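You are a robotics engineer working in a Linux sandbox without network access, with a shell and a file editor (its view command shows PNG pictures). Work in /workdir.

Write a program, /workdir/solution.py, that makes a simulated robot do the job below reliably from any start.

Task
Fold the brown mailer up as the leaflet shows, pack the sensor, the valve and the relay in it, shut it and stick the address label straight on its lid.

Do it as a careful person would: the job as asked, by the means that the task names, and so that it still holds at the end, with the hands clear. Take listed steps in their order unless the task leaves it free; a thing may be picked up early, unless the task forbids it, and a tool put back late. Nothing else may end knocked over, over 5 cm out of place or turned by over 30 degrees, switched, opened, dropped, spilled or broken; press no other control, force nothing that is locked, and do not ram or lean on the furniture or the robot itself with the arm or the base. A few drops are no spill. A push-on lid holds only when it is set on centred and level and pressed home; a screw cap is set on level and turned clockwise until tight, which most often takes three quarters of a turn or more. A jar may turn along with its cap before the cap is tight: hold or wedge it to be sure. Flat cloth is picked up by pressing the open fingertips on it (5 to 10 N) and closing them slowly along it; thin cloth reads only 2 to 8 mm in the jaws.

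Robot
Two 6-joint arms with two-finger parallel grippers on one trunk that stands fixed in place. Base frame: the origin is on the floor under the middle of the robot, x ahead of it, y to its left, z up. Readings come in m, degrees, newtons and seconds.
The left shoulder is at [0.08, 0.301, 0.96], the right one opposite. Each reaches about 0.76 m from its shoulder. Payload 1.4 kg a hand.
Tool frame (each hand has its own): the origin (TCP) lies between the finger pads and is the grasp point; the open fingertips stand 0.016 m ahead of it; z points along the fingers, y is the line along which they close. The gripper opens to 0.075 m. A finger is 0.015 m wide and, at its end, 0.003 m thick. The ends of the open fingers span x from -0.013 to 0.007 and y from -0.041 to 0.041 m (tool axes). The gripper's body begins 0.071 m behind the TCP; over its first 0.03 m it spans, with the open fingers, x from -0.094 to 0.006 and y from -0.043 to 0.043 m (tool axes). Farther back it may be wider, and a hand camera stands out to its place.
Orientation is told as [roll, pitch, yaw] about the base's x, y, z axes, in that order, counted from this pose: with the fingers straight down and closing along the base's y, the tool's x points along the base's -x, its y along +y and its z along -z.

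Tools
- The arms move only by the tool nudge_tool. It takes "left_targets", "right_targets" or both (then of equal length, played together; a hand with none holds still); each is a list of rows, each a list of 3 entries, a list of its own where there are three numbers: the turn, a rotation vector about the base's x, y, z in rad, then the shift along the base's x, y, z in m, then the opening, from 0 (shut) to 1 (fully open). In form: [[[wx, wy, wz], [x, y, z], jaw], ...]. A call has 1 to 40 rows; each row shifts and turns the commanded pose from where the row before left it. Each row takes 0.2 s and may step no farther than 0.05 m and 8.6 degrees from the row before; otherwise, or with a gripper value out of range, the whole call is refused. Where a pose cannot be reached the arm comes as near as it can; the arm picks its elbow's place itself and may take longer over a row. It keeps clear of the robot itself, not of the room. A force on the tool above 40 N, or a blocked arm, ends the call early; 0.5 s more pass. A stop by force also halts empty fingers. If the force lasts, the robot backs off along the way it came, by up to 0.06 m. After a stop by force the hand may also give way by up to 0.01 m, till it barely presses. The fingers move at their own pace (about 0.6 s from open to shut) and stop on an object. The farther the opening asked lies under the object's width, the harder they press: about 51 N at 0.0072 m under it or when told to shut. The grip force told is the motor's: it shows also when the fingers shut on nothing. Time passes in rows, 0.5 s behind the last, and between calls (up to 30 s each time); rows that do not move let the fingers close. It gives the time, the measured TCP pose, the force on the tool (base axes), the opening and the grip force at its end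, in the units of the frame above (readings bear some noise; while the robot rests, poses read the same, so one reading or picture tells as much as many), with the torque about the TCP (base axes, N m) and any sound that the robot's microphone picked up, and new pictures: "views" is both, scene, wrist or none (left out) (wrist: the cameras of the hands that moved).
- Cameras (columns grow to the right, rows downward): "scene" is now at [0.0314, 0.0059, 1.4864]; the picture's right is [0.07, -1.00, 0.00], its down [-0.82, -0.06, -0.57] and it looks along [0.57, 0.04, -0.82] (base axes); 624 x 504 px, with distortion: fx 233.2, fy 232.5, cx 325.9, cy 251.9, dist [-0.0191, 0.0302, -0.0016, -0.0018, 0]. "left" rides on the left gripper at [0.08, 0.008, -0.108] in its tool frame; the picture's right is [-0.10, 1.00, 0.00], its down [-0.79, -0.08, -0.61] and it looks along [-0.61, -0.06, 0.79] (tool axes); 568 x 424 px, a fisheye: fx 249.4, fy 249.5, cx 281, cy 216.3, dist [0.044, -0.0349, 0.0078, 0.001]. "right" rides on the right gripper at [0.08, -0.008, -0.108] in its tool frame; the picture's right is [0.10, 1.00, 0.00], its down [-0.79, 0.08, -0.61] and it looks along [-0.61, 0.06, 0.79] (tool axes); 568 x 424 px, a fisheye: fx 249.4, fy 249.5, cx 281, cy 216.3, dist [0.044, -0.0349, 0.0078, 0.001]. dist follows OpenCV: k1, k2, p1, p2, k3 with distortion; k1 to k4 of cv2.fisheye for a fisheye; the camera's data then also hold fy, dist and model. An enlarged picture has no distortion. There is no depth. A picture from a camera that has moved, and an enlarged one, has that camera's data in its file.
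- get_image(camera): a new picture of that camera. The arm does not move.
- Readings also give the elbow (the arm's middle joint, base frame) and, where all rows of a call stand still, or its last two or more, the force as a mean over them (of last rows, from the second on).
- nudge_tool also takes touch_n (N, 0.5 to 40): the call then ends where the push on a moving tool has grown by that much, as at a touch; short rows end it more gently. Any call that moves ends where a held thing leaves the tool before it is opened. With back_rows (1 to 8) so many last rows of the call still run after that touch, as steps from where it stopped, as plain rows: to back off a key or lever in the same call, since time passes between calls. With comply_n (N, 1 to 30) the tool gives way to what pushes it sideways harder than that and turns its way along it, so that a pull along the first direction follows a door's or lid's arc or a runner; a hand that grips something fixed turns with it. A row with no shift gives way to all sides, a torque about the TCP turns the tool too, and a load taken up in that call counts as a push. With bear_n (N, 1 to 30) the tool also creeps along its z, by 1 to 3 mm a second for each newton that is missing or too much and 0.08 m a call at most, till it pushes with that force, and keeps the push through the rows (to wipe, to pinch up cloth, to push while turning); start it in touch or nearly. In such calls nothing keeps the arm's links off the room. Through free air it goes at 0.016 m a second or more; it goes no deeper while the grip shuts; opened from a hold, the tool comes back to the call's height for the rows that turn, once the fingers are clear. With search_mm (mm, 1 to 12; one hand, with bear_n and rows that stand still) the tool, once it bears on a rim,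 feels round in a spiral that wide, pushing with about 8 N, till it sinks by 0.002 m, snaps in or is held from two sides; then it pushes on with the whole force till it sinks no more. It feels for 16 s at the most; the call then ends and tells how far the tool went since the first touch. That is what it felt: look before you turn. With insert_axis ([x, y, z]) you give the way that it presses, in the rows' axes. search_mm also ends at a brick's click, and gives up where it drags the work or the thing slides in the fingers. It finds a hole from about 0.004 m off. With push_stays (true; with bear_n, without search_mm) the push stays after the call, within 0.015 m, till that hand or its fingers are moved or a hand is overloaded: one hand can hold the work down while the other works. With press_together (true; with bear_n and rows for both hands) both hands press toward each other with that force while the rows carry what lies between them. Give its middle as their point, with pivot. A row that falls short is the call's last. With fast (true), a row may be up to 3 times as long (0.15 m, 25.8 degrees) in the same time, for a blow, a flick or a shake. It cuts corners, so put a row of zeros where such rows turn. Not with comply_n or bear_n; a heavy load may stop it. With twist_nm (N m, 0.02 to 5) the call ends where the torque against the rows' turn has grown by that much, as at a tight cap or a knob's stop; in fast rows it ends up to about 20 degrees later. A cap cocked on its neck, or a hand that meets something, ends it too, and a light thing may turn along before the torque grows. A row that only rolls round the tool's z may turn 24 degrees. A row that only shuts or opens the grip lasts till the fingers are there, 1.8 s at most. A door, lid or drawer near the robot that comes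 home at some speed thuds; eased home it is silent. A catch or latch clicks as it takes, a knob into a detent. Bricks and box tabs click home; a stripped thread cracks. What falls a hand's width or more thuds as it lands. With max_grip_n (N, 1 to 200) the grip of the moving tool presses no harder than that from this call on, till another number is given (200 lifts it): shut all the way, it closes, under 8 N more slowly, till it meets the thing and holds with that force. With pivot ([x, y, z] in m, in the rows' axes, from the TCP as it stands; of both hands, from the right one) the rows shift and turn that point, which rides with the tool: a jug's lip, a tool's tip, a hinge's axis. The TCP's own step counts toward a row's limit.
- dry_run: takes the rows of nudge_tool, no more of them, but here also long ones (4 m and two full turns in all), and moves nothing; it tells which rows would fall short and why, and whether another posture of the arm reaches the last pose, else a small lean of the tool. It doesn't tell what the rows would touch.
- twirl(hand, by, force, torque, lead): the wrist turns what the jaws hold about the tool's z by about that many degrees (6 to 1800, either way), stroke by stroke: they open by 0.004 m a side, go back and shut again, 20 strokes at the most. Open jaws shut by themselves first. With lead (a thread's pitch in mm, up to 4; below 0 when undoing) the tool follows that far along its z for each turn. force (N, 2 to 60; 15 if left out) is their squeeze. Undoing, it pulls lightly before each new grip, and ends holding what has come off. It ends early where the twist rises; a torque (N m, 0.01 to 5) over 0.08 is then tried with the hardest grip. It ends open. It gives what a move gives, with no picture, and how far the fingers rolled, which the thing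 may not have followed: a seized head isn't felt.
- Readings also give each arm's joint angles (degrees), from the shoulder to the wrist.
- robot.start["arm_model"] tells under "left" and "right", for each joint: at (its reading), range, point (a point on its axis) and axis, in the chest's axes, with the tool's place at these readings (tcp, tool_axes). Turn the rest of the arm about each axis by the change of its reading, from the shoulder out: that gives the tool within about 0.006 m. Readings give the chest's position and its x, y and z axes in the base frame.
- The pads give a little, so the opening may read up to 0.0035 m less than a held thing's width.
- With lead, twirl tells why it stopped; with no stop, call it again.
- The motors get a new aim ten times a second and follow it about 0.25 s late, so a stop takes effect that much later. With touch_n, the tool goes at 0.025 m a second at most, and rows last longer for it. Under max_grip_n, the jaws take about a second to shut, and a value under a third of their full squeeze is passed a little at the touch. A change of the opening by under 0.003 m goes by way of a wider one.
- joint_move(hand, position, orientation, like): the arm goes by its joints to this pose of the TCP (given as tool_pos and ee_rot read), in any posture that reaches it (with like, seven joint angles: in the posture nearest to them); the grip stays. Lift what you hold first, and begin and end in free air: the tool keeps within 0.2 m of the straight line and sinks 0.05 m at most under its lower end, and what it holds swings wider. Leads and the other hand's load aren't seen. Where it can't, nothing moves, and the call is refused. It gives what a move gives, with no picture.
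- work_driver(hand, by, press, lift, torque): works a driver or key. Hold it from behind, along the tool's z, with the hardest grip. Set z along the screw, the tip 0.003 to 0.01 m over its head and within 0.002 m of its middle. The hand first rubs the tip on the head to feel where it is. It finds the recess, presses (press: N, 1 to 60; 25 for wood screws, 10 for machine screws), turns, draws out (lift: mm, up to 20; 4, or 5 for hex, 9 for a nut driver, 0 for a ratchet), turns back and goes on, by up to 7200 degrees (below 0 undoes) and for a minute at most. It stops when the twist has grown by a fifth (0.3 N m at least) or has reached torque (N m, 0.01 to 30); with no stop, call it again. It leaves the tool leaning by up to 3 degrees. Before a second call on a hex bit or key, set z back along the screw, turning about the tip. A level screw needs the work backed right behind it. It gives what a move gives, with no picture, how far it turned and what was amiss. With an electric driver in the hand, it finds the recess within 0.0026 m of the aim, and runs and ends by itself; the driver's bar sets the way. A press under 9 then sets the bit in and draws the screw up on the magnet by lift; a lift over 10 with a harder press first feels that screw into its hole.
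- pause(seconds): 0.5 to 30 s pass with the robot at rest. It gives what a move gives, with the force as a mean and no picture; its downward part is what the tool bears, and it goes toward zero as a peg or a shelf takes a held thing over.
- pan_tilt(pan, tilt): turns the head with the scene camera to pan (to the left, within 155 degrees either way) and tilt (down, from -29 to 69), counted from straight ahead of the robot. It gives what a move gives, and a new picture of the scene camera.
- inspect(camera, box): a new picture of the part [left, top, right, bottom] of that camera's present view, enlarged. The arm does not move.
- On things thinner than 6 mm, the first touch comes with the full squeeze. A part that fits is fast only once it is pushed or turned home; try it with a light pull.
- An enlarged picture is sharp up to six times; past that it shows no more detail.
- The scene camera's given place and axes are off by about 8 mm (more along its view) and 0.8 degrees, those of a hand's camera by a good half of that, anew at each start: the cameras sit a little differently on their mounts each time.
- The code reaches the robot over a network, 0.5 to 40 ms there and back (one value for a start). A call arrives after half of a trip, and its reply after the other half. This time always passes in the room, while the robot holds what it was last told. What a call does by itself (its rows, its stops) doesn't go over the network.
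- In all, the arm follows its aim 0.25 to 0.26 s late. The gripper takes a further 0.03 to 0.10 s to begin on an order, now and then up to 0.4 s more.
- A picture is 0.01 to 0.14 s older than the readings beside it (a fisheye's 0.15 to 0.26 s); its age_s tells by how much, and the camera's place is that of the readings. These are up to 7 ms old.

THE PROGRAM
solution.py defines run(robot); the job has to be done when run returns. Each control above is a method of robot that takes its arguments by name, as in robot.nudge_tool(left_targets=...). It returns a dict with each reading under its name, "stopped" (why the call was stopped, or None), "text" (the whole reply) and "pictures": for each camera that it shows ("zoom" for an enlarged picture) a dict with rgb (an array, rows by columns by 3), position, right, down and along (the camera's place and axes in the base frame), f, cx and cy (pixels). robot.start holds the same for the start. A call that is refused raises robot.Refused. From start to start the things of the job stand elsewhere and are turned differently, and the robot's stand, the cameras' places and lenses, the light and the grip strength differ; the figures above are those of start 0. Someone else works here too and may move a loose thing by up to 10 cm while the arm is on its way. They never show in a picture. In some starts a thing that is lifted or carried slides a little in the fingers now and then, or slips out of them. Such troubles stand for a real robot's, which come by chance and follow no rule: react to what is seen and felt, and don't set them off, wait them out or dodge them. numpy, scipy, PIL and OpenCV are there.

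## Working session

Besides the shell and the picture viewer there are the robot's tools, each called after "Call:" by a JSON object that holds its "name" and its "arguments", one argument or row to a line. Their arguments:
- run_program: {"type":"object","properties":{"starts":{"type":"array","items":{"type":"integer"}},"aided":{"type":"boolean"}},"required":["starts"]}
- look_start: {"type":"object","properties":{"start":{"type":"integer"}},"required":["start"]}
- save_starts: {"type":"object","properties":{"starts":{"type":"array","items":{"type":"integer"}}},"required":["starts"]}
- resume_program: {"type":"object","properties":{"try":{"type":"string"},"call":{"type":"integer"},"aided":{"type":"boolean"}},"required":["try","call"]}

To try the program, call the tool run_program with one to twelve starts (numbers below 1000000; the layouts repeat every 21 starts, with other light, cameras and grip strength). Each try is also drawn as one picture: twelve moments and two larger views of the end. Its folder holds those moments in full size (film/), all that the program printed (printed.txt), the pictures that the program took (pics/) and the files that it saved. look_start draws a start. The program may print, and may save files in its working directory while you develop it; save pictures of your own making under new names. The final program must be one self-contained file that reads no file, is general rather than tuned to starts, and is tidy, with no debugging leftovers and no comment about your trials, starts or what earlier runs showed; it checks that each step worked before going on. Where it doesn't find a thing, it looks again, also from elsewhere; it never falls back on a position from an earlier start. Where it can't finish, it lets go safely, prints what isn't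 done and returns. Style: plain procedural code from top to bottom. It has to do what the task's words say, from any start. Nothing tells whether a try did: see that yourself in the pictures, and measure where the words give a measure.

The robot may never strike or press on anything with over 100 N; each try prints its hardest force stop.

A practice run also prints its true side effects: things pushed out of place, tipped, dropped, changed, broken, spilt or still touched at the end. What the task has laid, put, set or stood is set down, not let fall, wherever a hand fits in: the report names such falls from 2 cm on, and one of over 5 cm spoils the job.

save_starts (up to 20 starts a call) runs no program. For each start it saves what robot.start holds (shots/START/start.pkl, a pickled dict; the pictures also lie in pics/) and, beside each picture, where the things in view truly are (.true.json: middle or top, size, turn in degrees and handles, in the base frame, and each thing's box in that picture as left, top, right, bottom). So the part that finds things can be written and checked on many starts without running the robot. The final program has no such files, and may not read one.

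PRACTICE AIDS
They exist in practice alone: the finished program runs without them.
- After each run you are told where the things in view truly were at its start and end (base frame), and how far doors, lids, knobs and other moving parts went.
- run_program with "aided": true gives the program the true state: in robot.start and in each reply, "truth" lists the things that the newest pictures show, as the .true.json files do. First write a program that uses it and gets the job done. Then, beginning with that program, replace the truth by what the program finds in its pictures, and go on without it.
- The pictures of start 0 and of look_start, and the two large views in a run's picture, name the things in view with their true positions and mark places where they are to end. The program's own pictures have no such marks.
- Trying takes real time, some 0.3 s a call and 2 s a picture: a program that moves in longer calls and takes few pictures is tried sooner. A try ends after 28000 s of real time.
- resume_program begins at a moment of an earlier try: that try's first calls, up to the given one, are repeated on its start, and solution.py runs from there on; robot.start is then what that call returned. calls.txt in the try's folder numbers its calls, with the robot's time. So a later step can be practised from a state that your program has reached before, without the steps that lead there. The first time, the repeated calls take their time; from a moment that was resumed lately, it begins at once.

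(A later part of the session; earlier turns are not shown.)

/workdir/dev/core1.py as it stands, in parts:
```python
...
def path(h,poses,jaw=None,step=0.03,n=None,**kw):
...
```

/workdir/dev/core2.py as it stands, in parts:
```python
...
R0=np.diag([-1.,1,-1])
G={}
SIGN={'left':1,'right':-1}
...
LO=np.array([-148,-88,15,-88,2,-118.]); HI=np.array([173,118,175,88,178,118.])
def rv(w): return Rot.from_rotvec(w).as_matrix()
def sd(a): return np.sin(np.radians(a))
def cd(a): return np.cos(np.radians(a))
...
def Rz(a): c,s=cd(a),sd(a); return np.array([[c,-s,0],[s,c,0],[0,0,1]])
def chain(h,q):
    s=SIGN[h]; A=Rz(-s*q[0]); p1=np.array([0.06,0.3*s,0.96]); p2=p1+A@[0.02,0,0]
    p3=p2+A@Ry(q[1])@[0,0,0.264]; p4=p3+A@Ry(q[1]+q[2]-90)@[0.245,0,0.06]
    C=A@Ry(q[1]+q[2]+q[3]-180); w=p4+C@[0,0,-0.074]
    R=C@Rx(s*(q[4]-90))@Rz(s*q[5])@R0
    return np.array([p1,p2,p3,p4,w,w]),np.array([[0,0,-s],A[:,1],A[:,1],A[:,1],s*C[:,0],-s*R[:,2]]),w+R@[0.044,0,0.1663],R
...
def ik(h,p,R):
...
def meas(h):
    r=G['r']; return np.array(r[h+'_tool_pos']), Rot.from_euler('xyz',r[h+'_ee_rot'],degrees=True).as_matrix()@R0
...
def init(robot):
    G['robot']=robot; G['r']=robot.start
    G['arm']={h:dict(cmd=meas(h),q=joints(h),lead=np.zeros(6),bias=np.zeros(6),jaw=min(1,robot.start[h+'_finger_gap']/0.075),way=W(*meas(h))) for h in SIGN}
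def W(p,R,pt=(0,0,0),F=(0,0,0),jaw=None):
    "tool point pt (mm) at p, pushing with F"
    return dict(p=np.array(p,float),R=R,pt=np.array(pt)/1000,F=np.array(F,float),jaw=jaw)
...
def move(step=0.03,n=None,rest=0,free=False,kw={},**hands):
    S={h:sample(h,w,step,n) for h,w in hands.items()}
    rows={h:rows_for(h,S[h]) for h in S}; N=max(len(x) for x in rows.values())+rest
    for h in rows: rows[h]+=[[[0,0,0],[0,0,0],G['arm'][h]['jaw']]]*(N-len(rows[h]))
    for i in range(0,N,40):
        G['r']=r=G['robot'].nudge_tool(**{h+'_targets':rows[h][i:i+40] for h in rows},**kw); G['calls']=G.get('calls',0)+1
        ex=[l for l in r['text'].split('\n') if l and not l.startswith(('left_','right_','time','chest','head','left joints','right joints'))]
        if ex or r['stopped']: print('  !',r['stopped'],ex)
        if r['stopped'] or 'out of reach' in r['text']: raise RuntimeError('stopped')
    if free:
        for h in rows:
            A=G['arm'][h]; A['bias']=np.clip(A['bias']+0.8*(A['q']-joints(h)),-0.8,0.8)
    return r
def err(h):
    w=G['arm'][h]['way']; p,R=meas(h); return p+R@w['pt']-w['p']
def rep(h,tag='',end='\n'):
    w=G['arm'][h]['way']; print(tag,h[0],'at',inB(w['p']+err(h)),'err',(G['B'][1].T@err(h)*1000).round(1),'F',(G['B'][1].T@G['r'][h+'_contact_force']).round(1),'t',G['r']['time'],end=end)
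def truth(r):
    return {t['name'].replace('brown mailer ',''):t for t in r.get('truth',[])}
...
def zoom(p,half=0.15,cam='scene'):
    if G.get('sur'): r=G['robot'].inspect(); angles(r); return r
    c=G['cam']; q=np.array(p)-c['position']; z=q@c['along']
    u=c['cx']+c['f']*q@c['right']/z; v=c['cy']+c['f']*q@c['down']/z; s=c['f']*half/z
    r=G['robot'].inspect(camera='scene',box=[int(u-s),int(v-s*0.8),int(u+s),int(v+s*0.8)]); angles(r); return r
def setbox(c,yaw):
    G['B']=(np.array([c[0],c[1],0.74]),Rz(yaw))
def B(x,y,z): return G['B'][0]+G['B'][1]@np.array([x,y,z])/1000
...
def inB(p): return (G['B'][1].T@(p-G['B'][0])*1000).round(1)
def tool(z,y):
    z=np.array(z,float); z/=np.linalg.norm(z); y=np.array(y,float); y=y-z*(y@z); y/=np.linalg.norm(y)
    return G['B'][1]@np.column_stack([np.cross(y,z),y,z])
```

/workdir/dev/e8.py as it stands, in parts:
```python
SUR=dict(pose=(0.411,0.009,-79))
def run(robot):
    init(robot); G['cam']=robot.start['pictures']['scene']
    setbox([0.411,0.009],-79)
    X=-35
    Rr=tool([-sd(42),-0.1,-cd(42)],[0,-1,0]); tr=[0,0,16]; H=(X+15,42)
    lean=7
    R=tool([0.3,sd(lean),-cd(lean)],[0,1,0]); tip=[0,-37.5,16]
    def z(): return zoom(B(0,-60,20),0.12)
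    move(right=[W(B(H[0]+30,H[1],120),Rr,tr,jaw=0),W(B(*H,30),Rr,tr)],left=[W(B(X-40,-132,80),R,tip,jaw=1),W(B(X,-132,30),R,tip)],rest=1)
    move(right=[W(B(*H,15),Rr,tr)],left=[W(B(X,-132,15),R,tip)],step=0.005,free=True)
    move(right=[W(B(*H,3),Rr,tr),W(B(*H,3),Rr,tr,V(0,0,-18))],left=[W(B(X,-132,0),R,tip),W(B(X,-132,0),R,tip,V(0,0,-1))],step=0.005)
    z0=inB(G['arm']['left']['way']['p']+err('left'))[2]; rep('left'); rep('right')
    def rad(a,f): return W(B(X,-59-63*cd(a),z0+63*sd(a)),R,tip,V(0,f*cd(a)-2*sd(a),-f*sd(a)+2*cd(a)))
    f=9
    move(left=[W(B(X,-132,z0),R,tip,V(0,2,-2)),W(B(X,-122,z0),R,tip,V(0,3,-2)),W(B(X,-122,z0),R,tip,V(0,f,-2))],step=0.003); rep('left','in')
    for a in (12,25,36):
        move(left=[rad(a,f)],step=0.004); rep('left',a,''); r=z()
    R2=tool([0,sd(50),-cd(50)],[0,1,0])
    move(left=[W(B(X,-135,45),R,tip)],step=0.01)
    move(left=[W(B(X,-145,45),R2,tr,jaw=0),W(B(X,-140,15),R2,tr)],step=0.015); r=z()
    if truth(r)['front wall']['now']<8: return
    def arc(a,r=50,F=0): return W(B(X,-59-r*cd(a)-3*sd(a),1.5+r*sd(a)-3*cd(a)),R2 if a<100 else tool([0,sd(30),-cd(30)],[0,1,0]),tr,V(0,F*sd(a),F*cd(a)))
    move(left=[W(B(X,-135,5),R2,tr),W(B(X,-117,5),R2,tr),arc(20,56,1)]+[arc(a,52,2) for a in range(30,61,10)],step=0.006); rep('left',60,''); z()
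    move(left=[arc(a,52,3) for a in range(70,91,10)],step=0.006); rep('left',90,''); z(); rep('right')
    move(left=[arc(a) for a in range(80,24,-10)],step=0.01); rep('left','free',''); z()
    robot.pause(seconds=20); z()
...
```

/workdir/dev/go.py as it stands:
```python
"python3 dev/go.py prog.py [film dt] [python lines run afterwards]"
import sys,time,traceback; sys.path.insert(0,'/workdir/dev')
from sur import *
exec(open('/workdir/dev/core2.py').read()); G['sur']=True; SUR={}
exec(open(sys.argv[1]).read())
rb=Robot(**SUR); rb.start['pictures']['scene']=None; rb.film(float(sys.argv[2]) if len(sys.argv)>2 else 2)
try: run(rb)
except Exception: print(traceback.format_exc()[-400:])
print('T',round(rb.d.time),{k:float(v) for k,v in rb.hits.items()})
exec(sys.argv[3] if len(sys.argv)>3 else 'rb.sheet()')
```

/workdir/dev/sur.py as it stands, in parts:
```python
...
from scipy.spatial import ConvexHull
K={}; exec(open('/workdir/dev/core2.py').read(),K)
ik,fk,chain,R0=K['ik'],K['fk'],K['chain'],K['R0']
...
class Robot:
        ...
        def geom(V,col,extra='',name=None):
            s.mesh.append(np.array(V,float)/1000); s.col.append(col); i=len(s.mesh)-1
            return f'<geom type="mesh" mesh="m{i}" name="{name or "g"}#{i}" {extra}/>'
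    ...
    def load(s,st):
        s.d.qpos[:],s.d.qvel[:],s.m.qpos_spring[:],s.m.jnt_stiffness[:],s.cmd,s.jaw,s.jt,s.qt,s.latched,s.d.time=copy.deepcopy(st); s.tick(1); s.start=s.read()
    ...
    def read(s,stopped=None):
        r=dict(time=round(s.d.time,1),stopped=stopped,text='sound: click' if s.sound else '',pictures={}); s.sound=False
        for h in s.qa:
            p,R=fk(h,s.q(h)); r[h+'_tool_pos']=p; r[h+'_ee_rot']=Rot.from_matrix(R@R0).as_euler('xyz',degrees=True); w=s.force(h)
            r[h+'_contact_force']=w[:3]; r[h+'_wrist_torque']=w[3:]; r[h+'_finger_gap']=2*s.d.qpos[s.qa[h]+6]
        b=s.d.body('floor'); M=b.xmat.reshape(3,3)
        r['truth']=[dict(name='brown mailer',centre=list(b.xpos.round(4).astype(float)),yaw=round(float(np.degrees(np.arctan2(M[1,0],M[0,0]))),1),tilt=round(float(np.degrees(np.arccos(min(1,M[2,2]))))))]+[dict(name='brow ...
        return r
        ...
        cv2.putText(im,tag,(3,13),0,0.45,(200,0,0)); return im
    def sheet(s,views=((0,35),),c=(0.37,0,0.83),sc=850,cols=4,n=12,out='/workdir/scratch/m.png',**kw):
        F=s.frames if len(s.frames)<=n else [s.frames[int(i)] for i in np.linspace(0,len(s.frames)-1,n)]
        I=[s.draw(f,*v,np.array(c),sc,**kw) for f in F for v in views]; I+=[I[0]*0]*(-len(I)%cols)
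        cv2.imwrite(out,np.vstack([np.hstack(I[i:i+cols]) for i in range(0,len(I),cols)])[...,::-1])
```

```bash
cd /workdir; cat > dev/e9.py <<'E'
def run(robot):
    init(robot); rng=np.random.default_rng(0); log=[]
    def okq(h,p,R):
        q=ik(h,p,R); return (q>LO+3).all() and (q<HI-3).all()
    while len(log)<260:
        Rs={h:rv(rng.normal(size=3)*[0.4,0.4,0]+[-SIGN[h]*0.2,-0.2,0])@Rz(rng.uniform(-150,150))@R0 for h in SIGN}
        c=np.array([rng.uniform(0.28,0.42),rng.uniform(-0.08,0.08),0.82]); d=rng.normal(size=3)*[0.6,0,0.15]+[0,1,0]; d/=np.linalg.norm(d)
        off=rng.normal(size=3)*[0.03,0,0.02]
        P={h:[c+SIGN[h]*(off/2+d*(0.19-0.005*i)) for i in range(39)] for h in SIGN}
        if not all(okq(h,P[h][i],Rs[h]) for h in SIGN for i in (0,20,38)): continue
        jaw={h:float(rng.integers(2)) for h in SIGN}; rows={}
        for h in SIGN:
            p0,Ra=meas(h); rows[h+'_targets']=[[list(Rot.from_matrix(Rs[h]@Ra.T).as_rotvec()),list(P[h][0]-p0),jaw[h]]]+[[[0,0,0],list(P[h][1]-P[h][0]),jaw[h]]]*38
        r=robot.dry_run(**rows); log.append((P,Rs,jaw,r['text']))
        if len(log)<4: print(r.keys(),r['text'][:700])
    pickle.dump(log,open('guard.pkl','wb'))
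E
cat dev/core2.py dev/e9.py > solution.py
```

```text
(no output)
```

Call:
{"name": "run_program", "arguments": {
  "starts": [1],
  "aided": true
}}

```text
start 1: the program ran to its end; ended at 2 s after 260 calls; force stops 0; side effects: none; picture: runs/020_start1/film.png
truly, at the start (base frame, m): brown mailer middle [0.411, 0.009, 0.741], turned -79.0 degrees; sensor middle [0.532, 0.277, 0.748], turned 169.0 degrees; brown mailer inside top [0.415, 0.01, 0.743], turned -79.0 degrees; valve middle [0.412, 0.402, 0.749], turned -170.0 degrees; relay middle [0.496, 0.401, 0.75], turned -95.0 degrees; address label middle [0.513, -0.358, 0.815], turned -112.0 degrees; brown mailer left inner wall middle [0.375, 0.203, 0.741], turned to 0.0 degrees (shut 90.0, open 0.0); brown mailer left wall top middle [0.381, 0.168, 0.741], turned to 0.0 degrees (shut 90.0, open 0.0); brown mailer left outer wall middle [0.388, 0.133, 0.741], turned to -0.0 degrees (shut 90.0, open 0.0); brown mailer left front ear middle [0.301, 0.107, 0.741], turned to -0.0 degrees (shut 90.0, open 0.0); brown mailer left back ear middle [0.478, 0.14, 0.741], turned to 0.0 degrees (shut 90.0, open 0.0); label feeder middle [0.548, -0.372, 0.777], turned -112.0 degrees; brown mailer left lid wing middle [0.57, 0.147, 0.741], turned to 0.0 degrees (shut 90.0, open 0.0); brown mailer front wall middle [0.321, -0.008, 0.741], turned to 0.0 degrees (shut 90.0, open 0.0); brown mailer right inner wall middle [0.447, -0.185, 0.741], turned to 0.0 degrees (shut 90.0, open 0.0); brown mailer back wall middle [0.501, 0.026, 0.741], turned to -0.0 degrees (shut 90.0, open 0.0)
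truly, at the end (base frame, m): brown mailer middle [0.411, 0.009, 0.741], turned -79.0 degrees; sensor middle [0.532, 0.277, 0.748], turned 169.0 degrees; brown mailer inside top [0.415, 0.01, 0.743], turned -79.0 degrees; valve middle [0.412, 0.402, 0.749], turned -170.0 degrees; relay middle [0.496, 0.401, 0.75], turned -95.0 degrees; address label middle [0.513, -0.358, 0.815], turned -112.0 degrees; brown mailer left inner wall middle [0.375, 0.203, 0.741], turned to 0.0 degrees (shut 90.0, open 0.0); brown mailer left wall top middle [0.381, 0.168, 0.741], turned to 0.0 degrees (shut 90.0, open 0.0); brown mailer left outer wall middle [0.388, 0.133, 0.741], turned to -0.0 degrees (shut 90.0, open 0.0); brown mailer left front ear middle [0.301, 0.107, 0.741], turned to -0.0 degrees (shut 90.0, open 0.0); brown mailer left back ear middle [0.478, 0.14, 0.741], turned to 0.0 degrees (shut 90.0, open 0.0); label feeder middle [0.548, -0.372, 0.777], turned -112.0 degrees; brown mailer left lid wing middle [0.57, 0.147, 0.741], turned to 0.0 degrees (shut 90.0, open 0.0); brown mailer front wall middle [0.321, -0.008, 0.741], turned to 0.0 degrees (shut 90.0, open 0.0); brown mailer right inner wall middle [0.447, -0.185, 0.741], turned to 0.0 degrees (shut 90.0, open 0.0); brown mailer back wall middle [0.501, 0.026, 0.741], turned to -0.0 degrees (shut 90.0, open 0.0)
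truly, parts that move: brown mailer left inner wall turns from 90 (shut) to 0 (open) degrees: 0 at the start, 0 to 0 on the way, 0 at the end; brown mailer left wall top turns from 90 (shut) to 0 (open) degrees: 0 at the start, 0 to 0 on the way, 0 at the end; brown mailer left outer wall turns from 90 (shut) to 0 (open) degrees: -0 at the start, -0 to -0 on the way, -0 at the end; brown mailer left front ear turns from 90 (shut) to 0 (open) degrees: -0 at the start, -0 to -0 on the way, -0 at the end; brown mailer left back ear turns from 90 (shut) to 0 (open) degrees: 0 at the start, 0 to 0 on the way, 0 at the end; brown mailer left lid wing turns from 90 (shut) to 0 (open) degrees: 0 at the start, 0 to 0 on the way, 0 at the end; brown mailer front wall turns from 90 (shut) to 0 (open) degrees: 0 at the start, 0 to 0 on the way, 0 at the end; brown mailer right inner wall turns from 90 (shut) to 0 (open) degrees: 0 at the start, 0 to 0 on the way, 0 at the end
dict_keys(['stopped', 'text', 'every row is in reach', 'truth', 'pictures']) every row is in reach
dict_keys(['stopped', 'text', 'left hand would fall short', 'truth', 'pictures']) left hand would fall short: row 32 (row 32: the arm would meet the other arm; short by 0.004 m and 0.0 degrees; another posture of the arm reaches the last pose)
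dict_keys(['stopped', 'text', 'every row is in reach', 'truth', 'pictures']) every row is in reach
```

```bash
cd /workdir; cat > dev/guard.py <<'E'
import sys,re,pickle,collections; sys.path.insert(0,'/workdir/dev')
from sur import *
L=pickle.load(open('runs/020_start1/guard.pkl','rb')); rb=Robot(); m,d=rb.m,rb.d
gl=[g for g in range(m.ngeom) if m.geom_contype[g]==2]; gr=[g for g in range(m.ngeom) if m.geom_contype[g]==4]
def dist(P,Rs,jaw,i):
    for h in P: d.qpos[rb.qa[h]:rb.qa[h]+8]=np.r_[np.radians(ik(h,P[h][i],Rs[h])-rb.off),[jaw[h]*0.0375]*2]
    mujoco.mj_kinematics(m,d)
    return sorted((round(1000*mujoco.mj_geomDistance(m,d,a,b,0.15,None)),m.geom(a).name.split('#')[0][5:],m.geom(b).name.split('#')[0][6:]) for a in gl for b in gr)
S=collections.defaultdict(list); ok=collections.defaultdict(list); why=collections.Counter()
for P,Rs,jaw,t in L:
    f=re.findall(r'row (\d+): ([^;]*);',t)
    for x in f: why[x[1]]+=1
    if f and 'other arm' in f[0][1]:
        i=min(int(x[0]) for x in f)-1
        if i>0: D=dist(P,Rs,jaw,i); S[tuple(sorted(D[0][1:]))].append(D[0][0])
    elif not f: D=dist(P,Rs,jaw,38); ok[tuple(sorted(D[0][1:]))].append(D[0][0])
print(why)
for k in S: print('stop',k,sorted(S[k]))
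for k in ok: print('ok',k,sorted(ok[k])[:10])
E
python3 dev/guard.py
```

```text
Counter({"the arm would meet the robot's body": 71, 'the arm would meet the other arm': 53})
stop ('palm', 'palm') [-19, -18, -12]
stop ('finger', 'tip') [-17]
stop ('cam', 'wrist') [-34, -20, -17, -15, -11]
stop ('finger', 'palm') [-44, -33, -31, -30, -29, -26, -25, -25, -25, -24, -23, -21, -19, -19, -15, -11, -8, 0, 0]
stop ('j5', 'j5') [-7, -4, -3, -1, 0]
stop ('finger', 'wrist') [-27]
stop ('finger', 'j5') [-1, 0]
stop ('cam', 'finger') [-3]
stop ('j5', 'palm') [-2, 0]
stop ('finger', 'finger') [-22, -19]
stop ('post', 'wrist') [-23]
stop ('cam', 'palm2') [-17]
stop ('j5', 'wrist') [0]
stop ('palm', 'post') [-17]
ok ('j45', 'wrist') [-53]
ok ('finger', 'palm') [-48, -45, -44, -43, -42, -42, -38, -37, -35, -35]
ok ('finger', 'tip') [-19, -14, -14, -13, -12, -9, -8, -6, -4, 0]
ok ('palm', 'wrist') [-55, -55, -52, -50, -50, -46, -44, -42, -42, -32]
ok ('forearm', 'forearm') [-58, -55, -35, -34]
ok ('forearm', 'j45') [-30]
ok ('finger', 'finger') [-28, -17, -17, -17, -12, -11, -10, -8, -6, -6]
ok ('palm', 'palm') [-65, -60, -52, -49, -49, -46, -45, -42, -38, -36]
ok ('post', 'wrist') [-35, -35, -33, -32]
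ok ('finger', 'wrist') [-37, -35, -31, -22]
ok ('j5', 'wrist') [-47, -44, -43, -40, -40, -39, -29]
ok ('j45', 'j5') [-45, -34]
ok ('palm', 'post') [-22]
ok ('cam', 'wrist') [-36, -33, -31, -29, -29, -28]
ok ('cam', 'j5') [-24, -15]
ok ('wrist', 'wrist') [-59, -53, -52, -51, -45, -43, -39]
ok ('finger', 'j5') [0]
ok ('j5', 'j5') [-48, -45, -43, -37, -35]
ok ('j4', 'j45') [-48, -48, -38, -31]
ok ('j45', 'j45') [-43]
ok ('forearm', 'j4') [-59, -51, -47, -45]
ok ('palm', 'tip') [-24]
ok ('finger', 'forearm') [0]
ok ('j4', 'j4') [-44, -40, -37, -28]
ok ('cam', 'post') [-1]
ok ('j4', 'j5') [-35, -25]
ok ('cam', 'palm2') [-12]
```

```bash
cd /workdir; python3 - <<'E'
import pickle,re,collections
L=pickle.load(open('runs/020_start1/guard.pkl','rb'))
c=collections.Counter(re.sub(r'[\d.]+','N',t[3])[:230] for t in L)
for k,v in c.most_common(14): print(v,repr(k))
print([t[3][:150] for t in L if 'body' in t[3]][:8])
E
```

```text
149 'every row is in reach'
32 'left hand would fall short: row N (row N: the arm would meet the other arm; short by N m and N degrees; another posture of the arm reaches the last pose)'
12 'right hand would fall short: row N (row N: the arm would meet the other arm; short by N m and N degrees; another posture of the arm reaches the last pose)'
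10 "right hand would fall short: row N, N, N, N, N, N, N, N, N, N, N, N, N, N, N, N, N, N, N, N, N, N, N, N, N, N, N, N, N, N, N, N, N, N, N, N, N, N, N (row N: the arm would meet the robot's body; short by N m and N degrees; another "
4 "left hand would fall short: row N, N, N, N, N, N, N, N, N, N, N, N, N, N, N, N, N, N, N, N, N, N, N, N, N, N, N, N, N, N, N, N, N, N, N, N, N, N, N (row N: the arm would meet the robot's body; short by N m and N degrees; another p"
4 "left hand would fall short: row N, N, N, N, N (row N: the arm would meet the robot's body; short by N m and N degrees; another posture of the arm reaches the last pose)"
3 "left hand would fall short: row N, N, N, N, N, N, N, N, N, N, N, N, N, N, N, N, N, N, N, N, N, N, N, N, N, N, N, N, N, N, N, N, N, N, N, N, N, N, N (row N: the arm would meet the robot's body; short by N m and N degrees; no clear "
2 "left hand would fall short: row N, N, N (row N: the arm would meet the robot's body; short by N m and N degrees; another posture of the arm reaches the last pose)"
2 "left hand would fall short: row N, N, N, N, N, N, N, N, N, N, N, N, N, N, N, N, N, N, N, N, N, N, N, N, N (row N: the arm would meet the robot's body; short by N m and N degrees; another posture of the arm reaches the last pose)\nr"
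2 "left hand would fall short: row N, N, N, N, N, N, N, N, N, N, N, N, N (row N: the arm would meet the robot's body; short by N m and N degrees; another posture of the arm reaches the last pose)"
2 "left hand would fall short: row N, N, N, N, N, N, N, N, N, N, N, N, N, N, N, N, N, N, N (row N: the arm would meet the robot's body; short by N m and N degrees; another posture of the arm reaches the last pose)"
2 "right hand would fall short: row N, N, N, N, N, N, N, N, N, N, N, N (row N: the arm would meet the robot's body; short by N m and N degrees; another posture of the arm reaches the last pose)"
2 "right hand would fall short: row N, N (row N: the arm would meet the robot's body; short by N m and N degrees; another posture of the arm reaches the last pose)"
2 'left hand would fall short: row N (row N: the arm would meet the other arm; short by N m and N degrees; another posture of the arm reaches the last pose)\nright hand would fall short: row N, N, N, N, N, N, N, N, N, N, N, N, N, N, N'
["left hand would fall short: row 1, 2, 3 (row 1: the arm would meet the robot's body; short by 0.011 m and 5.0 degrees; another posture of the arm reac", 'left hand would fall short: row 1, 2, 3, 4, 5, 6, 7, 8, 9, 10, 11, 12, 13, 14, 15, 16, 17, 18, 19, 20, 21, 22, 23, 24, 25 (row 1: the arm would meet t', "left hand would fall short: row 1, 2, 3, 4, 5, 6, 7, 8, 9, 10, 11, 12, 33 (row 1: the arm would meet the robot's body; short by 0.025 m and 11.0 degre", "left hand would fall short: row 28, 29, 30, 31, 32, 33, 34, 35, 36, 37, 38, 39 (row 28: the arm would meet the robot's body; short by 0.004 m and 0.0 ", 'left hand would fall short: row 29 (row 29: the arm would meet the other arm; short by 0.003 m and 0.0 degrees; another posture of the arm reaches the', 'left hand would fall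 short: row 1, 2, 3, 4, 5, 6, 7, 8, 9, 10, 11, 12, 13, 14, 15, 16, 17, 18, 19, 20, 21, 22, 23, 24, 25 (row 1: the arm would meet t', "left hand would fall short: row 1, 2, 3, 4, 5, 6, 7, 8, 9, 10, 11, 12, 13, 14, 15, 16, 17, 18, 37 (row 1: the arm would meet the robot's body; short b", "left hand would fall short: row 1, 2, 3, 4, 5, 6, 7, 8, 9, 10, 11, 30 (row 1: the arm would meet the robot's body; short by 0.029 m and 17.0 degrees; "]
```

```bash
cd /workdir; cat > scratch/t.py <<'E'
import re
exec(open('/workdir/dev/core2.py').read())
L=pickle.load(open('runs/020_start1/guard.pkl','rb')); A=[]
for P,Rs,jaw,t in L:
    for h in SIGN:
        bad=set()
        for l in t.split('\n'):
            if l.startswith(h) and 'body' in l: bad=set(int(x)-1 for x in re.findall(r'\d+',l.split('(')[0]))
        for i in range(0,39,2): A.append(np.r_[ik(h,P[h][i],Rs[h]),i in bad])
A=np.array(A); b=A[:,6]>0
im=np.full((900,1200,3),255,'u1')
for k,(i,j) in enumerate(((3,4),(3,5),(4,5),(0,1),(2,3),(1,2))):
    ox,oy=(k%3)*400,(k//3)*450; cv2.putText(im,f'q{i+1} vs q{j+1}',(ox+5,oy+15),0,0.5,(0,0,0))
    for sel,col in((~b,(0,180,0)),(b,(0,0,255))):
        for a in A[sel]: cv2.circle(im,(ox+int(380*(a[i]-LO[i])/(HI[i]-LO[i])),oy+430-int(400*(a[j]-LO[j])/(HI[j]-LO[j]))),1,col,-1)
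    cv2.rectangle(im,(ox,oy+30),(ox+380,oy+430),(0,0,0))
cv2.imwrite('scratch/m.png',im)
E
python3 scratch/t.py
```

```text
(no output)
```

View /workdir/scratch/m.png

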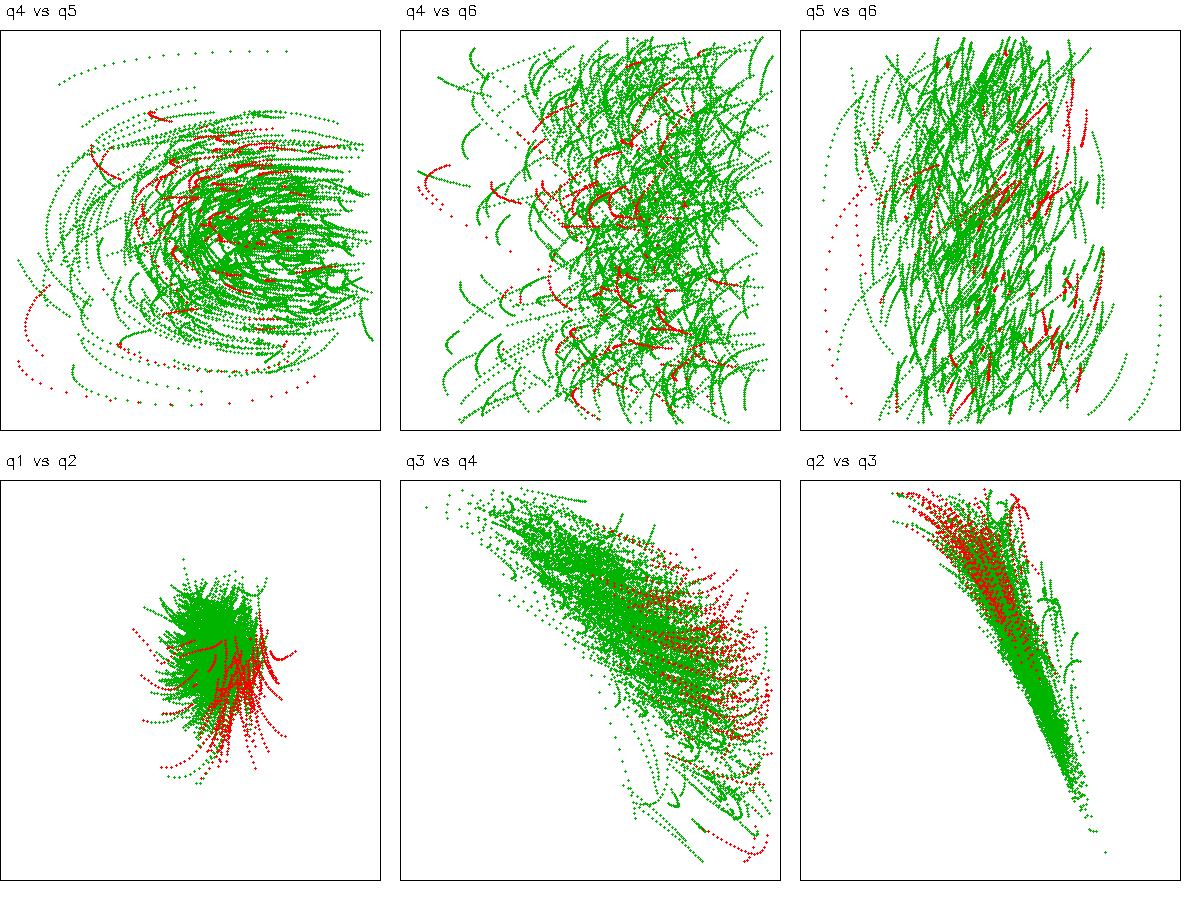

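```bash
cd /workdir; cat > scratch/t.py <<'E'
import re
exec(open('/workdir/dev/core2.py').read())
L=pickle.load(open('runs/020_start1/guard.pkl','rb')); A=[]
for P,Rs,jaw,t in L:
    for h in SIGN:
        bad=set()
        for l in t.split('\n'):
            if l.startswith(h) and 'body' in l: bad=set(int(x)-1 for x in re.findall(r'\d+',l.split('(')[0]))
        for i in range(0,39,2):
            C=chain(h,ik(h,P[h][i],Rs[h]))[0]; m=[1,SIGN[h],1]; A.append(np.r_[C[4]*m,C[3]*m,P[h][i]*m,i in bad])
A=np.array(A); b=A[:,9]>0
im=np.full((520,1500,3),255,'u1')
for k in range(3):
    for sel,col in((~b,(0,180,0)),(b,(0,0,255))):
        for a in A[sel]: cv2.circle(im,(k*500+int(1000*(0.42-a[3*k+1])),int(1000*(0.55-a[3*k]))),1,col,-1)
    for v in np.arange(0,0.55,0.1):
        y=int(1000*(0.55-v)); cv2.line(im,(k*500,y),(k*500+490,y),(180,180,180)); cv2.putText(im,'%.1f'%v,(k*500,y),0,0.4,(0,0,0))
        x=k*500+int(1000*(0.42-v)); cv2.line(im,(x,0),(x,520),(180,180,180)); cv2.putText(im,'%.1f'%v,(x,12),0,0.4,(0,0,0))
cv2.imwrite('scratch/m.png',im)
E
python3 scratch/t.py
```

```text
(no output)
```

View /workdir/scratch/m.png

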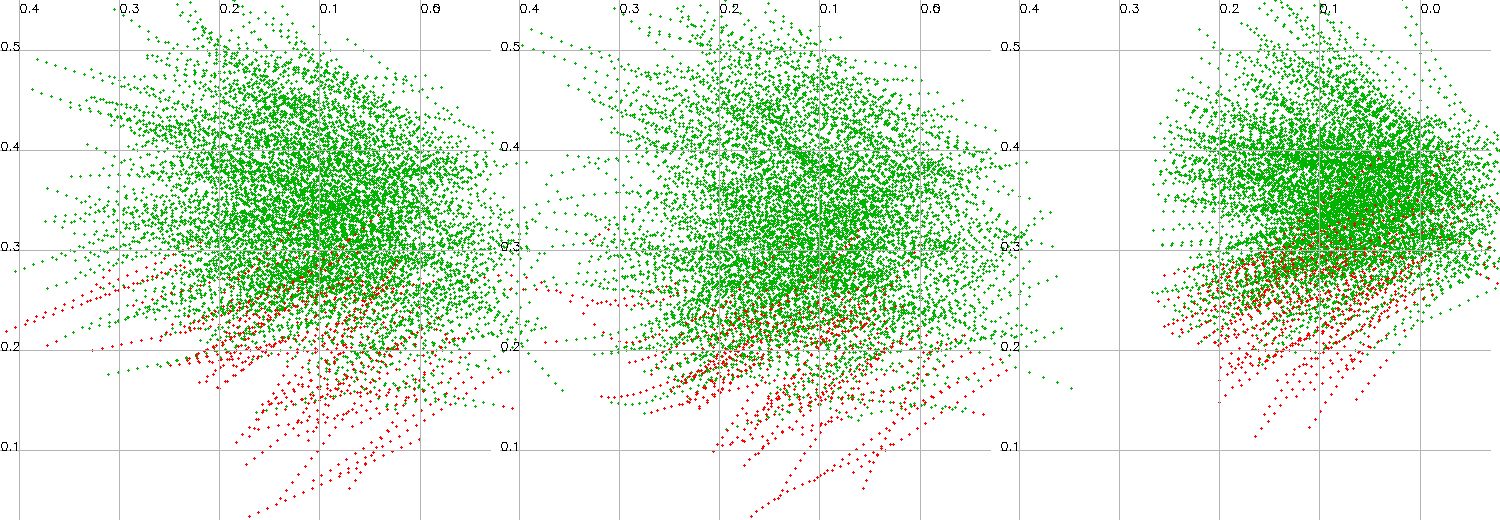

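```bash
cd /workdir; cat > scratch/t.py <<'E'
import sys,re,pickle; sys.path.insert(0,'/workdir/dev')
from sur import *
L=pickle.load(open('runs/020_start1/guard.pkl','rb')); rb=Robot(); m,d=rb.m,rb.d
S=[];b=[]
for P,Rs,jaw,t in L:
    for h in P:
        bad=set()
        for l in t.split('\n'):
            if l.startswith(h) and 'body' in l: bad=set(int(x)-1 for x in re.findall(r'\d+',l.split('(')[0]))
        if bad and max(bad)-min(bad)+1!=len(bad): continue
        for i in range(0,39,3):
            d.qpos[rb.qa[h]:rb.qa[h]+8]=np.r_[np.radians(ik(h,P[h][i],Rs[h])-rb.off),[jaw[h]*0.0375]*2]; mujoco.mj_kinematics(m,d)
            V={}
            for g in range(m.ngeom):
                n=m.geom(g).name.split('#')[0].split()
                if n[0]==h and n[1] in('j4','j5','wrist','palm','cam','finger','tip'):
                    V.setdefault(n[1],[]).append((rb.hull[m.geom_dataid[g]].points@d.geom_xmat[g].reshape(3,3).T+d.geom_xpos[g])*[1,K['SIGN'][h],1])
            S.append({k:np.vstack(v) for k,v in V.items()}); b.append(i in bad)
b=np.array(b); print(len(b),b.sum())
S={k:np.array([s[k] for s in S]) for k in S[0]}
best=[]
for names in (('cam',),('palm',),('palm','wrist','j4','j5'),('palm','wrist','j4','j5','cam'),('palm','wrist','j4','j5','cam','finger','tip')):
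    V=np.concatenate([S[k] for k in names],1)
    for z1 in np.arange(0.8,1.15,0.025):
      for z0 in (0,0.8,0.85,0.9):
        for y1 in(0.15,0.25,0.6):
            x=np.where((V[...,2]<z1)&(V[...,2]>z0)&(abs(V[...,1])<y1),V[...,0],9).min(1)
            e=[((x<X)!=b).sum() for X in np.arange(0.05,0.3,0.005)]; best.append((min(e),names,z0,round(z1,3),y1,round(0.05+0.005*np.argmin(e),3)))
for x in sorted(best)[:6]: print(x)
E
python3 scratch/t.py
```

```text
6682 476
(np.int64(204), ('palm', 'wrist', 'j4', 'j5', 'cam', 'finger', 'tip'), 0, np.float64(0.85), 0.6, np.float64(0.165))
(np.int64(215), ('palm', 'wrist', 'j4', 'j5', 'cam', 'finger', 'tip'), 0.8, np.float64(0.85), 0.6, np.float64(0.165))
(np.int64(216), ('palm', 'wrist', 'j4', 'j5', 'cam', 'finger', 'tip'), 0, np.float64(0.85), 0.25, np.float64(0.165))
(np.int64(222), ('palm', 'wrist', 'j4', 'j5', 'cam', 'finger', 'tip'), 0.8, np.float64(0.85), 0.25, np.float64(0.165))
(np.int64(225), ('palm', 'wrist', 'j4', 'j5', 'cam', 'finger', 'tip'), 0, np.float64(0.875), 0.6, np.float64(0.165))
(np.int64(231), ('palm', 'wrist', 'j4', 'j5', 'cam', 'finger', 'tip'), 0, np.float64(0.875), 0.25, np.float64(0.165))
```

```bash
cd /workdir; python3 - <<'E'
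s=open('scratch/t.py').read()
s=s[:s.index('best=[]')]+'''
from scipy.optimize import minimize
V=np.concatenate([S[k] for k in S],1); near=V[...,0].min(1)<0.27; print((b&~near).sum()); 
def sdf(V,x1,y0,y1,z0,z1):
    q=np.stack([V[...,0]-x1,np.maximum(y0-V[...,1],V[...,1]-y1),np.maximum(z0-V[...,2],V[...,2]-z1)],-1); return (np.linalg.norm(np.maximum(q,0),axis=-1)+np.minimum(q.max(-1),0)).min(1)
for names in (('palm','wrist','j4','j5'),('palm','wrist','j4','j5','finger','tip'),('palm','wrist','j4','j5','cam','finger','tip')):
    V=np.concatenate([S[k] for k in names],1)[near][:,::2].astype('f4'); y=np.where(b[near],1,-1)
    for x0 in ([0.16,-0.4,0.4,0.6,0.9,0.02],[0.12,-0.4,0.4,0.7,0.95,0.06]):
        f=lambda p:np.logaddexp(0,y*(sdf(V,*p[:5])-p[5])/0.008).sum()
        r=minimize(f,x0,method='Nelder-Mead',options=dict(maxfev=250)); print(names,r.x.round(3),((sdf(V,*r.x[:5])<r.x[5])!=b[near]).sum())
'''
open('scratch/t.py','w').write(s)
E
python3 scratch/t.py
```

```text
6682 476
0
('palm', 'wrist', 'j4', 'j5') [ 0.271 -1.321  1.733  0.038  0.993 -0.085] 371
('palm', 'wrist', 'j4', 'j5') [ 0.258 -0.049  0.718 -0.094  0.964 -0.062] 357
('palm', 'wrist', 'j4', 'j5', 'finger', 'tip') [ 0.284 -0.373  2.824  0.806  0.966 -0.073] 406
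('palm', 'wrist', 'j4', 'j5', 'finger', 'tip') [ 0.215  0.007  0.398  0.851  0.861 -0.001] 351
('palm', 'wrist', 'j4', 'j5', 'cam', 'finger', 'tip') [ 0.163 -0.345  1.181  0.331  0.871  0.005] 230
('palm', 'wrist', 'j4', 'j5', 'cam', 'finger', 'tip') [ 0.138 -0.475  0.515  0.634  0.851  0.031] 221
```

```bash
cd /workdir
python3 - <<'E'
s=open('dev/e8.py').read()
s=s.replace("R=tool([0.3,sd(lean),-cd(lean)],[0,1,0]); tip=[0,-37.5,16]","R=tool([0.1,sd(lean),-cd(lean)],[0,1,0]); tip=[0,2,16]").replace("lean=7","lean=12").replace("R,tip,jaw=1","R,tip,jaw=0")
s=s.replace("V(0,0,-1))],step=0.005)","V(0,0,0))],step=0.005)").replace("V(0,2,-2)","V(0,1,-1)").replace("V(0,3,-2)","V(0,2,-1)").replace("V(0,f,-2)","V(0,f,-1)")
open('dev/e8.py','w').write(s)
s=open('dev/core2.py').read()
s=s.replace("if r['stopped'] or 'out of reach' in r['text']: raise","if r['stopped']: raise")
open('dev/core2.py','w').write(s)
E
python3 dev/go.py dev/e8.py 1.5 "" | cut -c1-120 | head -9; cat dev/core2.py dev/e8.py > solution.py
```

```text
 l at [ -35.6 -132.2    1.3] err [-0.6 -0.2  1.3] F [0.1 0.5 5.7] t 9.9
 r at [-19.8  42.    6.7] err [ 0.2 -0.   3.7] F [ 1. -0. 23.] t 9.9
in l at [ -36.7 -122.2    1.2] err [-1.7 -0.2 -0.1] F [ -3.  -11.9   6.8] t 12.0
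12 l at [ -38.4 -119.    14.5] err [-3.4  1.7  0.1] F [-0.8 -8.6 -4.6] t 13.4    {'front wall': 11.6, 'lid': -0.6, 'left
25 l at [ -38.4 -115.1   25.8] err [-3.4  1.  -2.1] F [-0.4 -7.6 -3.9] t 14.8    {'front wall': 21.6, 'lid': -0.7, 'left
36 l at [ -38.6 -111.4   33. ] err [-3.6 -1.4 -5.4] F [-0.1 -6.6 -3.8] t 16.1    {'front wall': 28.1, 'back wall': 0.6, 
    {'front wall': 9.3, 'back wall': 0.7, 'lid': -0.9} [([-1.0, 2.8, 1.4], -79.7, 0)]
60 l at [-35.5 -91.8  44.6] err [-0.5 -4.2 -0.5] F [ 3.  -3.  -4.6] t 23.8    {'front wall': 52.4, 'back wall': 0.6, 'li
90 l at [-35.2 -64.2  55.4] err [-0.2 -2.2  1.9] F [ 1.  -5.  -2.3] t 25.6    {'front wall': 82.5, 'back wall': 0.6, 'li
```

Call:
{"name": "run_program", "arguments": {
  "starts": [1],
  "aided": true
}}

```text
start 1: the program ran to its end; ended at 19 s after 13 calls; force stops 0; side effects: parcel is still touched; picture: runs/021_start1/film.png
truly, at the start (base frame, m): brown mailer middle [0.411, 0.009, 0.741], turned -79.0 degrees; sensor middle [0.532, 0.277, 0.748], turned 169.0 degrees; brown mailer inside top [0.415, 0.01, 0.743], turned -79.0 degrees; valve middle [0.412, 0.402, 0.749], turned -170.0 degrees; relay middle [0.496, 0.401, 0.75], turned -95.0 degrees; address label middle [0.513, -0.358, 0.815], turned -112.0 degrees; brown mailer left inner wall middle [0.375, 0.203, 0.741], turned to 0.0 degrees (shut 90.0, open 0.0); brown mailer left wall top middle [0.381, 0.168, 0.741], turned to 0.0 degrees (shut 90.0, open 0.0); brown mailer left outer wall middle [0.388, 0.133, 0.741], turned to -0.0 degrees (shut 90.0, open 0.0); brown mailer left front ear middle [0.301, 0.107, 0.741], turned to -0.0 degrees (shut 90.0, open 0.0); brown mailer left back ear middle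 [0.478, 0.14, 0.741], turned to 0.0 degrees (shut 90.0, open 0.0); label feeder middle [0.548, -0.372, 0.777], turned -112.0 degrees; brown mailer left lid wing middle [0.57, 0.147, 0.741], turned to 0.0 degrees (shut 90.0, open 0.0); brown mailer front wall middle [0.321, -0.008, 0.741], turned to 0.0 degrees (shut 90.0, open 0.0); brown mailer right inner wall middle [0.447, -0.185, 0.741], turned to 0.0 degrees (shut 90.0, open 0.0); brown mailer back wall middle [0.501, 0.026, 0.741], turned to -0.0 degrees (shut 90.0, open 0.0)
truly, at the end (base frame, m): brown mailer middle [0.411, 0.009, 0.741], turned -79.0 degrees; sensor middle [0.532, 0.277, 0.748], turned 169.0 degrees; brown mailer inside top [0.415, 0.01, 0.743], turned -79.0 degrees; valve middle [0.412, 0.402, 0.749], turned -170.0 degrees; relay middle [0.496, 0.401, 0.75], turned -95.0 degrees; address label middle [0.513, -0.358, 0.815], turned -112.0 degrees; brown mailer back wall middle [0.501, 0.026, 0.741], turned to 0.0 degrees (shut 90.0, open 0.0); brown mailer front wall middle [0.321, -0.008, 0.742], turned to -0.0 degrees (shut 90.0, open 0.0); brown mailer left back ear middle [0.478, 0.14, 0.741], turned to 0.0 degrees (shut 90.0, open 0.0); brown mailer left outer wall middle [0.388, 0.133, 0.741], turned to 0.0 degrees (shut 90.0, open 0.0); brown mailer left front ear middle [0.301, 0.107, 0.742], turned to 0.0 degrees (shut 90.0, open 0.0); brown mailer right back ear middle [0.521, -0.089, 0.742], turned to 0.0 degrees (shut 90.0, open 0.0); brown mailer lid middle [0.589, 0.042, 0.742], turned to -0.0 degrees (shut 90.0, open 0.0); brown mailer right outer wall middle [0.434, -0.115, 0.742], turned to 0.0 degrees (shut 90.0, open 0.0); brown mailer left wall top middle [0.381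, 0.168, 0.742], turned to -0.0 degrees (shut 90.0, open 0.0); brown mailer right front ear middle [0.343, -0.122, 0.742], turned to -0.0 degrees (shut 90.0, open 0.0)
truly, parts that move: brown mailer left inner wall turns from 90 (shut) to 0 (open) degrees: 0 at the start, 0 to 0 on the way, 0 at the end; brown mailer left wall top turns from 90 (shut) to 0 (open) degrees: 0 at the start, 0 to 0 on the way, -0 at the end; brown mailer left outer wall turns from 90 (shut) to 0 (open) degrees: -0 at the start, -0 to -0 on the way, 0 at the end; brown mailer left front ear turns from 90 (shut) to 0 (open) degrees: -0 at the start, -0 to -0 on the way, 0 at the end; brown mailer left back ear turns from 90 (shut) to 0 (open) degrees: 0 at the start, 0 to 0 on the way, 0 at the end; brown mailer left lid wing turns from 90 (shut) to 0 (open) degrees: 0 at the start, 0 to 0 on the way, 0 at the end; brown mailer front wall turns from 90 (shut) to 0 (open) degrees: 0 at the start, 0 to 0 on the way, -0 at the end; brown mailer right inner wall turns from 90 (shut) to 0 (open) degrees: 0 at the start, 0 to 0 on the way, 0 at the end
 l at [ -34.  -131.9   -0.3] err [ 1.   0.1 -0.3] F [0.2 1.2 1.3] t 9.6
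 r at [-16.3  38.8   4. ] err [ 3.7 -3.2  1. ] F [ 2.9 -4.  23.7] t 9.6
in l at [-31.2 -85.1   9.1] err [ 3.8 36.9  9.4] F [-1.8 -1.2  0.7] t 11.7
12 l at [-25.8 -79.7  26.7] err [ 9.2 40.9 13.9] F [-0.5 -0.  -0.8] t 13.0    {} [([0.0, 0.0, 1.0], -79.0, 0)]
25 l at [-29.6 -81.1  33.9] err [ 5.4 35.   7.6] F [-0.2 -0.6 -1.7] t 14.3    {} [([0.0, 0.0, 1.0], -79.0, 0)]
36 l at [-30.4 -81.6  33.9] err [ 4.6 28.4 -2.8] F [ 0.5 -0.8 -0.8] t 15.7    {} [([0.0, 0.0, 1.0], -79.0, 0)]
  ! None ["left hand out of reach, approached as far as the arm can: row 6 (row 6: the arm would meet the robot's body; short by 0.003 m and 4.0 degrees)"]
    {} [([0.0, 0.0, 1.0], -79.0, 0)]
```

```bash
cd /workdir; python3 - <<'E'
s=open('dev/e8.py').read()
i=s.index("    def arc(a")
head='''SUR=dict(pose=(0.411,0.009,-79))
def run(robot):
    init(robot); G['cam']=robot.start['pictures']['scene']
    setbox([0.411,0.009],-79)
    X=-35
    Rr=tool([-sd(42),-0.1,-cd(42)],[0,-1,0]); tr=[0,0,16]; H=[X+15,42]
    def z(): return zoom(B(0,-60,20),0.12)
    R2=tool([0.5,sd(38),-cd(38)],[0,1,0.6])
    for lean,jaw,f in ((15,0,8),(8,0,10),(10,1,8)):
        R=tool([0.1 if jaw==0 else 0.25,sd(lean),-cd(lean)],[0,1,0]); tip=[0,2,16] if jaw==0 else [0,-37.5,16]
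        move(right=[W(B(H[0]+30,H[1],120),Rr,tr,jaw=0),W(B(*H,30),Rr,tr)],left=[W(B(X-40,-130,80),R,tip,jaw=jaw),W(B(X,-130,30),R,tip)],rest=1)
        move(right=[W(B(*H,3),Rr,tr),W(B(*H,3),Rr,tr,V(0,0,-12))],left=[W(B(X,-130,0),R,tip),W(B(X,-130,0),R,tip,V(0,0,-5))],step=0.006)
        y0,z0=inB(G['arm']['left']['way']['p']+err('left'))[1:]; rep('left'); rep('right')
        move(right=[W(B(*H,3),Rr,tr,V(0,-5,-12)),W(B(H[0],H[1]-9,3),Rr,tr,V(0,-7,-12))],step=0.003); rep('left','drag'); rep('right','drag',''); r=z()
        dy=y0+124; setbox(B(0,dy,0),-79)
        def rad(a,f): return W(B(X,-59-65*cd(a),z0+65*sd(a)),R,tip,V(0,f*cd(a)+2*sd(a),-f*sd(a)+2*cd(a)))
        move(left=[W(B(X,-124,z0),R,tip,V(0,f,-4))],right=[W(B(*H,3),Rr,tr,V(0,-f,-16))],step=0.003); rep('left','in')
        for a in (8,20,35):
            move(left=[rad(a,f)],step=0.004); rep('left',a,''); r=z()
        move(left=[W(B(X,-135,45),R,tip)],step=0.01)
        move(left=[W(B(X,-145,45),R2,tr,jaw=0),W(B(X,-140,15),R2,tr)],right=[W(B(*H,3),Rr,tr,V(0,0,-16))],step=0.015); r=z()
        setbox(truth(r)['brown mailer']['centre'],truth(r)['brown mailer']['yaw'])
        if truth(r)['front wall']['now']>7: break
        move(right=[W(B(*H,30),Rr,tr)])
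    else: return
'''
s=head+s[i:]
s=s.replace("R2 if a<100 else tool([0,sd(30),-cd(30)],[0,1,0])","R2")
open('dev/e8.py','w').write(s)
E
python3 dev/go.py dev/e8.py 1.5 "" | cut -c1-120 | head -22; cat dev/core2.py dev/e8.py > solution.py
```

```text
 l at [ -36.  -130.3    1.4] err [-1.  -0.3  1.4] F [ 0.1  0.6 10.8] t 8.3
 r at [-19.7  41.8   6.8] err [ 0.3 -0.2  3.8] F [ 1.  0. 17.] t 8.3
drag l at [ -36.  -130.3    1.4] err [-1.  -0.3  1.4] F [ 0.1  0.4 10.8] t 10.1
drag r at [-19.8  33.    6.8] err [ 0.2 -0.   3.8] F [-1.1 10.4  9.8] t 10.1    {} [([-0.0, -7.5, 1.4], -78.8, 0)]
in l at [ -36.  -124.     1.4] err [-1. -0.  0.] F [ 2.6 -5.9 -0.5] t 11.4
8 l at [ -36.1 -123.1   12.4] err [-1.1  0.3  1.9] F [-0.5 -9.9 -4.4] t 12.6    {'front wall': 9.7, 'lid': -0.6} [([-0.1
20 l at [ -36.2 -119.7   24.7] err [-1.2  0.4  1.1] F [-0.3 -9.6 -3.3] t 14.0    {'front wall': 20.6, 'lid': -0.7} [([-0
35 l at [ -36.3 -113.    37.6] err [-1.3 -0.7 -1. ] F [-0.1 -8.6 -2.3] t 15.5    {'front wall': 32.9, 'lid': -0.7} [([-0
    {'front wall': 11.9, 'lid': -0.6} [([-0.1, -1.5, 1.4], -79.1, 0)]
60 l at [-34.7 -91.2  43.5] err [ 0.3 -3.6 -1.5] F [-0.2 -4.  -4.6] t 23.2    {'front wall': 56.9, 'lid': -0.6} [([0.1, 
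90 l at [-34.4 -68.2  51.6] err [ 0.6 -6.2 -1.9] F [-4.4 -9.7  5.6] t 25.0    {'front wall': 82.6} [([0.2, 0.9, 1.4], -7
 r at [-19.4  35.5   6.8] err [ 0.6 -8.   3.8] F [ 1.1 -4.  21.7] t 25.0
free l at [ -35.2 -103.8   23.9] err [-0.2 -0.  -0. ] F [0.2 1.  4.1] t 26.9    {'front wall': 39.0, 'lid': -0.6} [([0.2
    {'front wall': 39.0, 'lid': -0.6} [([0.2, 1.1, 1.4], -79.1, 0)]
90 l at [-34.3 -67.5  51.6] err [ 0.7 -5.5 -1.9] F [-4.  -9.3  4.8] t 32.3    {'front wall': 82.6, 'lid': -0.6} [([0.2, 
    {'front wall': 79.7} [([0.2, 2.0, 1.4], -79.2, 0)]
free l at [ -35.2 -103.8   23.9] err [-0.2 -0.  -0. ] F [0.2 1.  4.1] t 36.2    {'front wall': 39.1, 'lid': -0.6} [([0.1
120 l at [-34.4 -38.4  48.6] err [ 0.6 -2.8  0.5] F [ -6.3 -11.7  11.7] t 40.8    {'front wall': 115.2, 'lid': -0.6} [([
150 l at [-33.9 -18.1  32.4] err [ 1.1 -2.7  2.3] F [ -6.6 -12.3  16.5] t 42.6    {'front wall': 145.0, 'lid': -0.7, 'le
free l at [-35.  -87.6  45.1] err [0. 0. 0.] F [-0.1  0.8  4.3] t 46.9    {'front wall': 74.1, 'lid': -0.6} [([0.2, 3.7,
175 l at [-31.5  -6.2  19.8] err [ 3.5  1.3 10.7] F [ -8.3 -12.2  21.9] t 52.6    {'front wall': 163.8, 'back wall': 0.7
free l at [-35.1 -83.7  47.4] err [-0.1  0.  -0. ] F [-0.2  0.7  4.3] t 57.8    {'front wall': 84.7, 'lid': -0.6} [([0.7
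```

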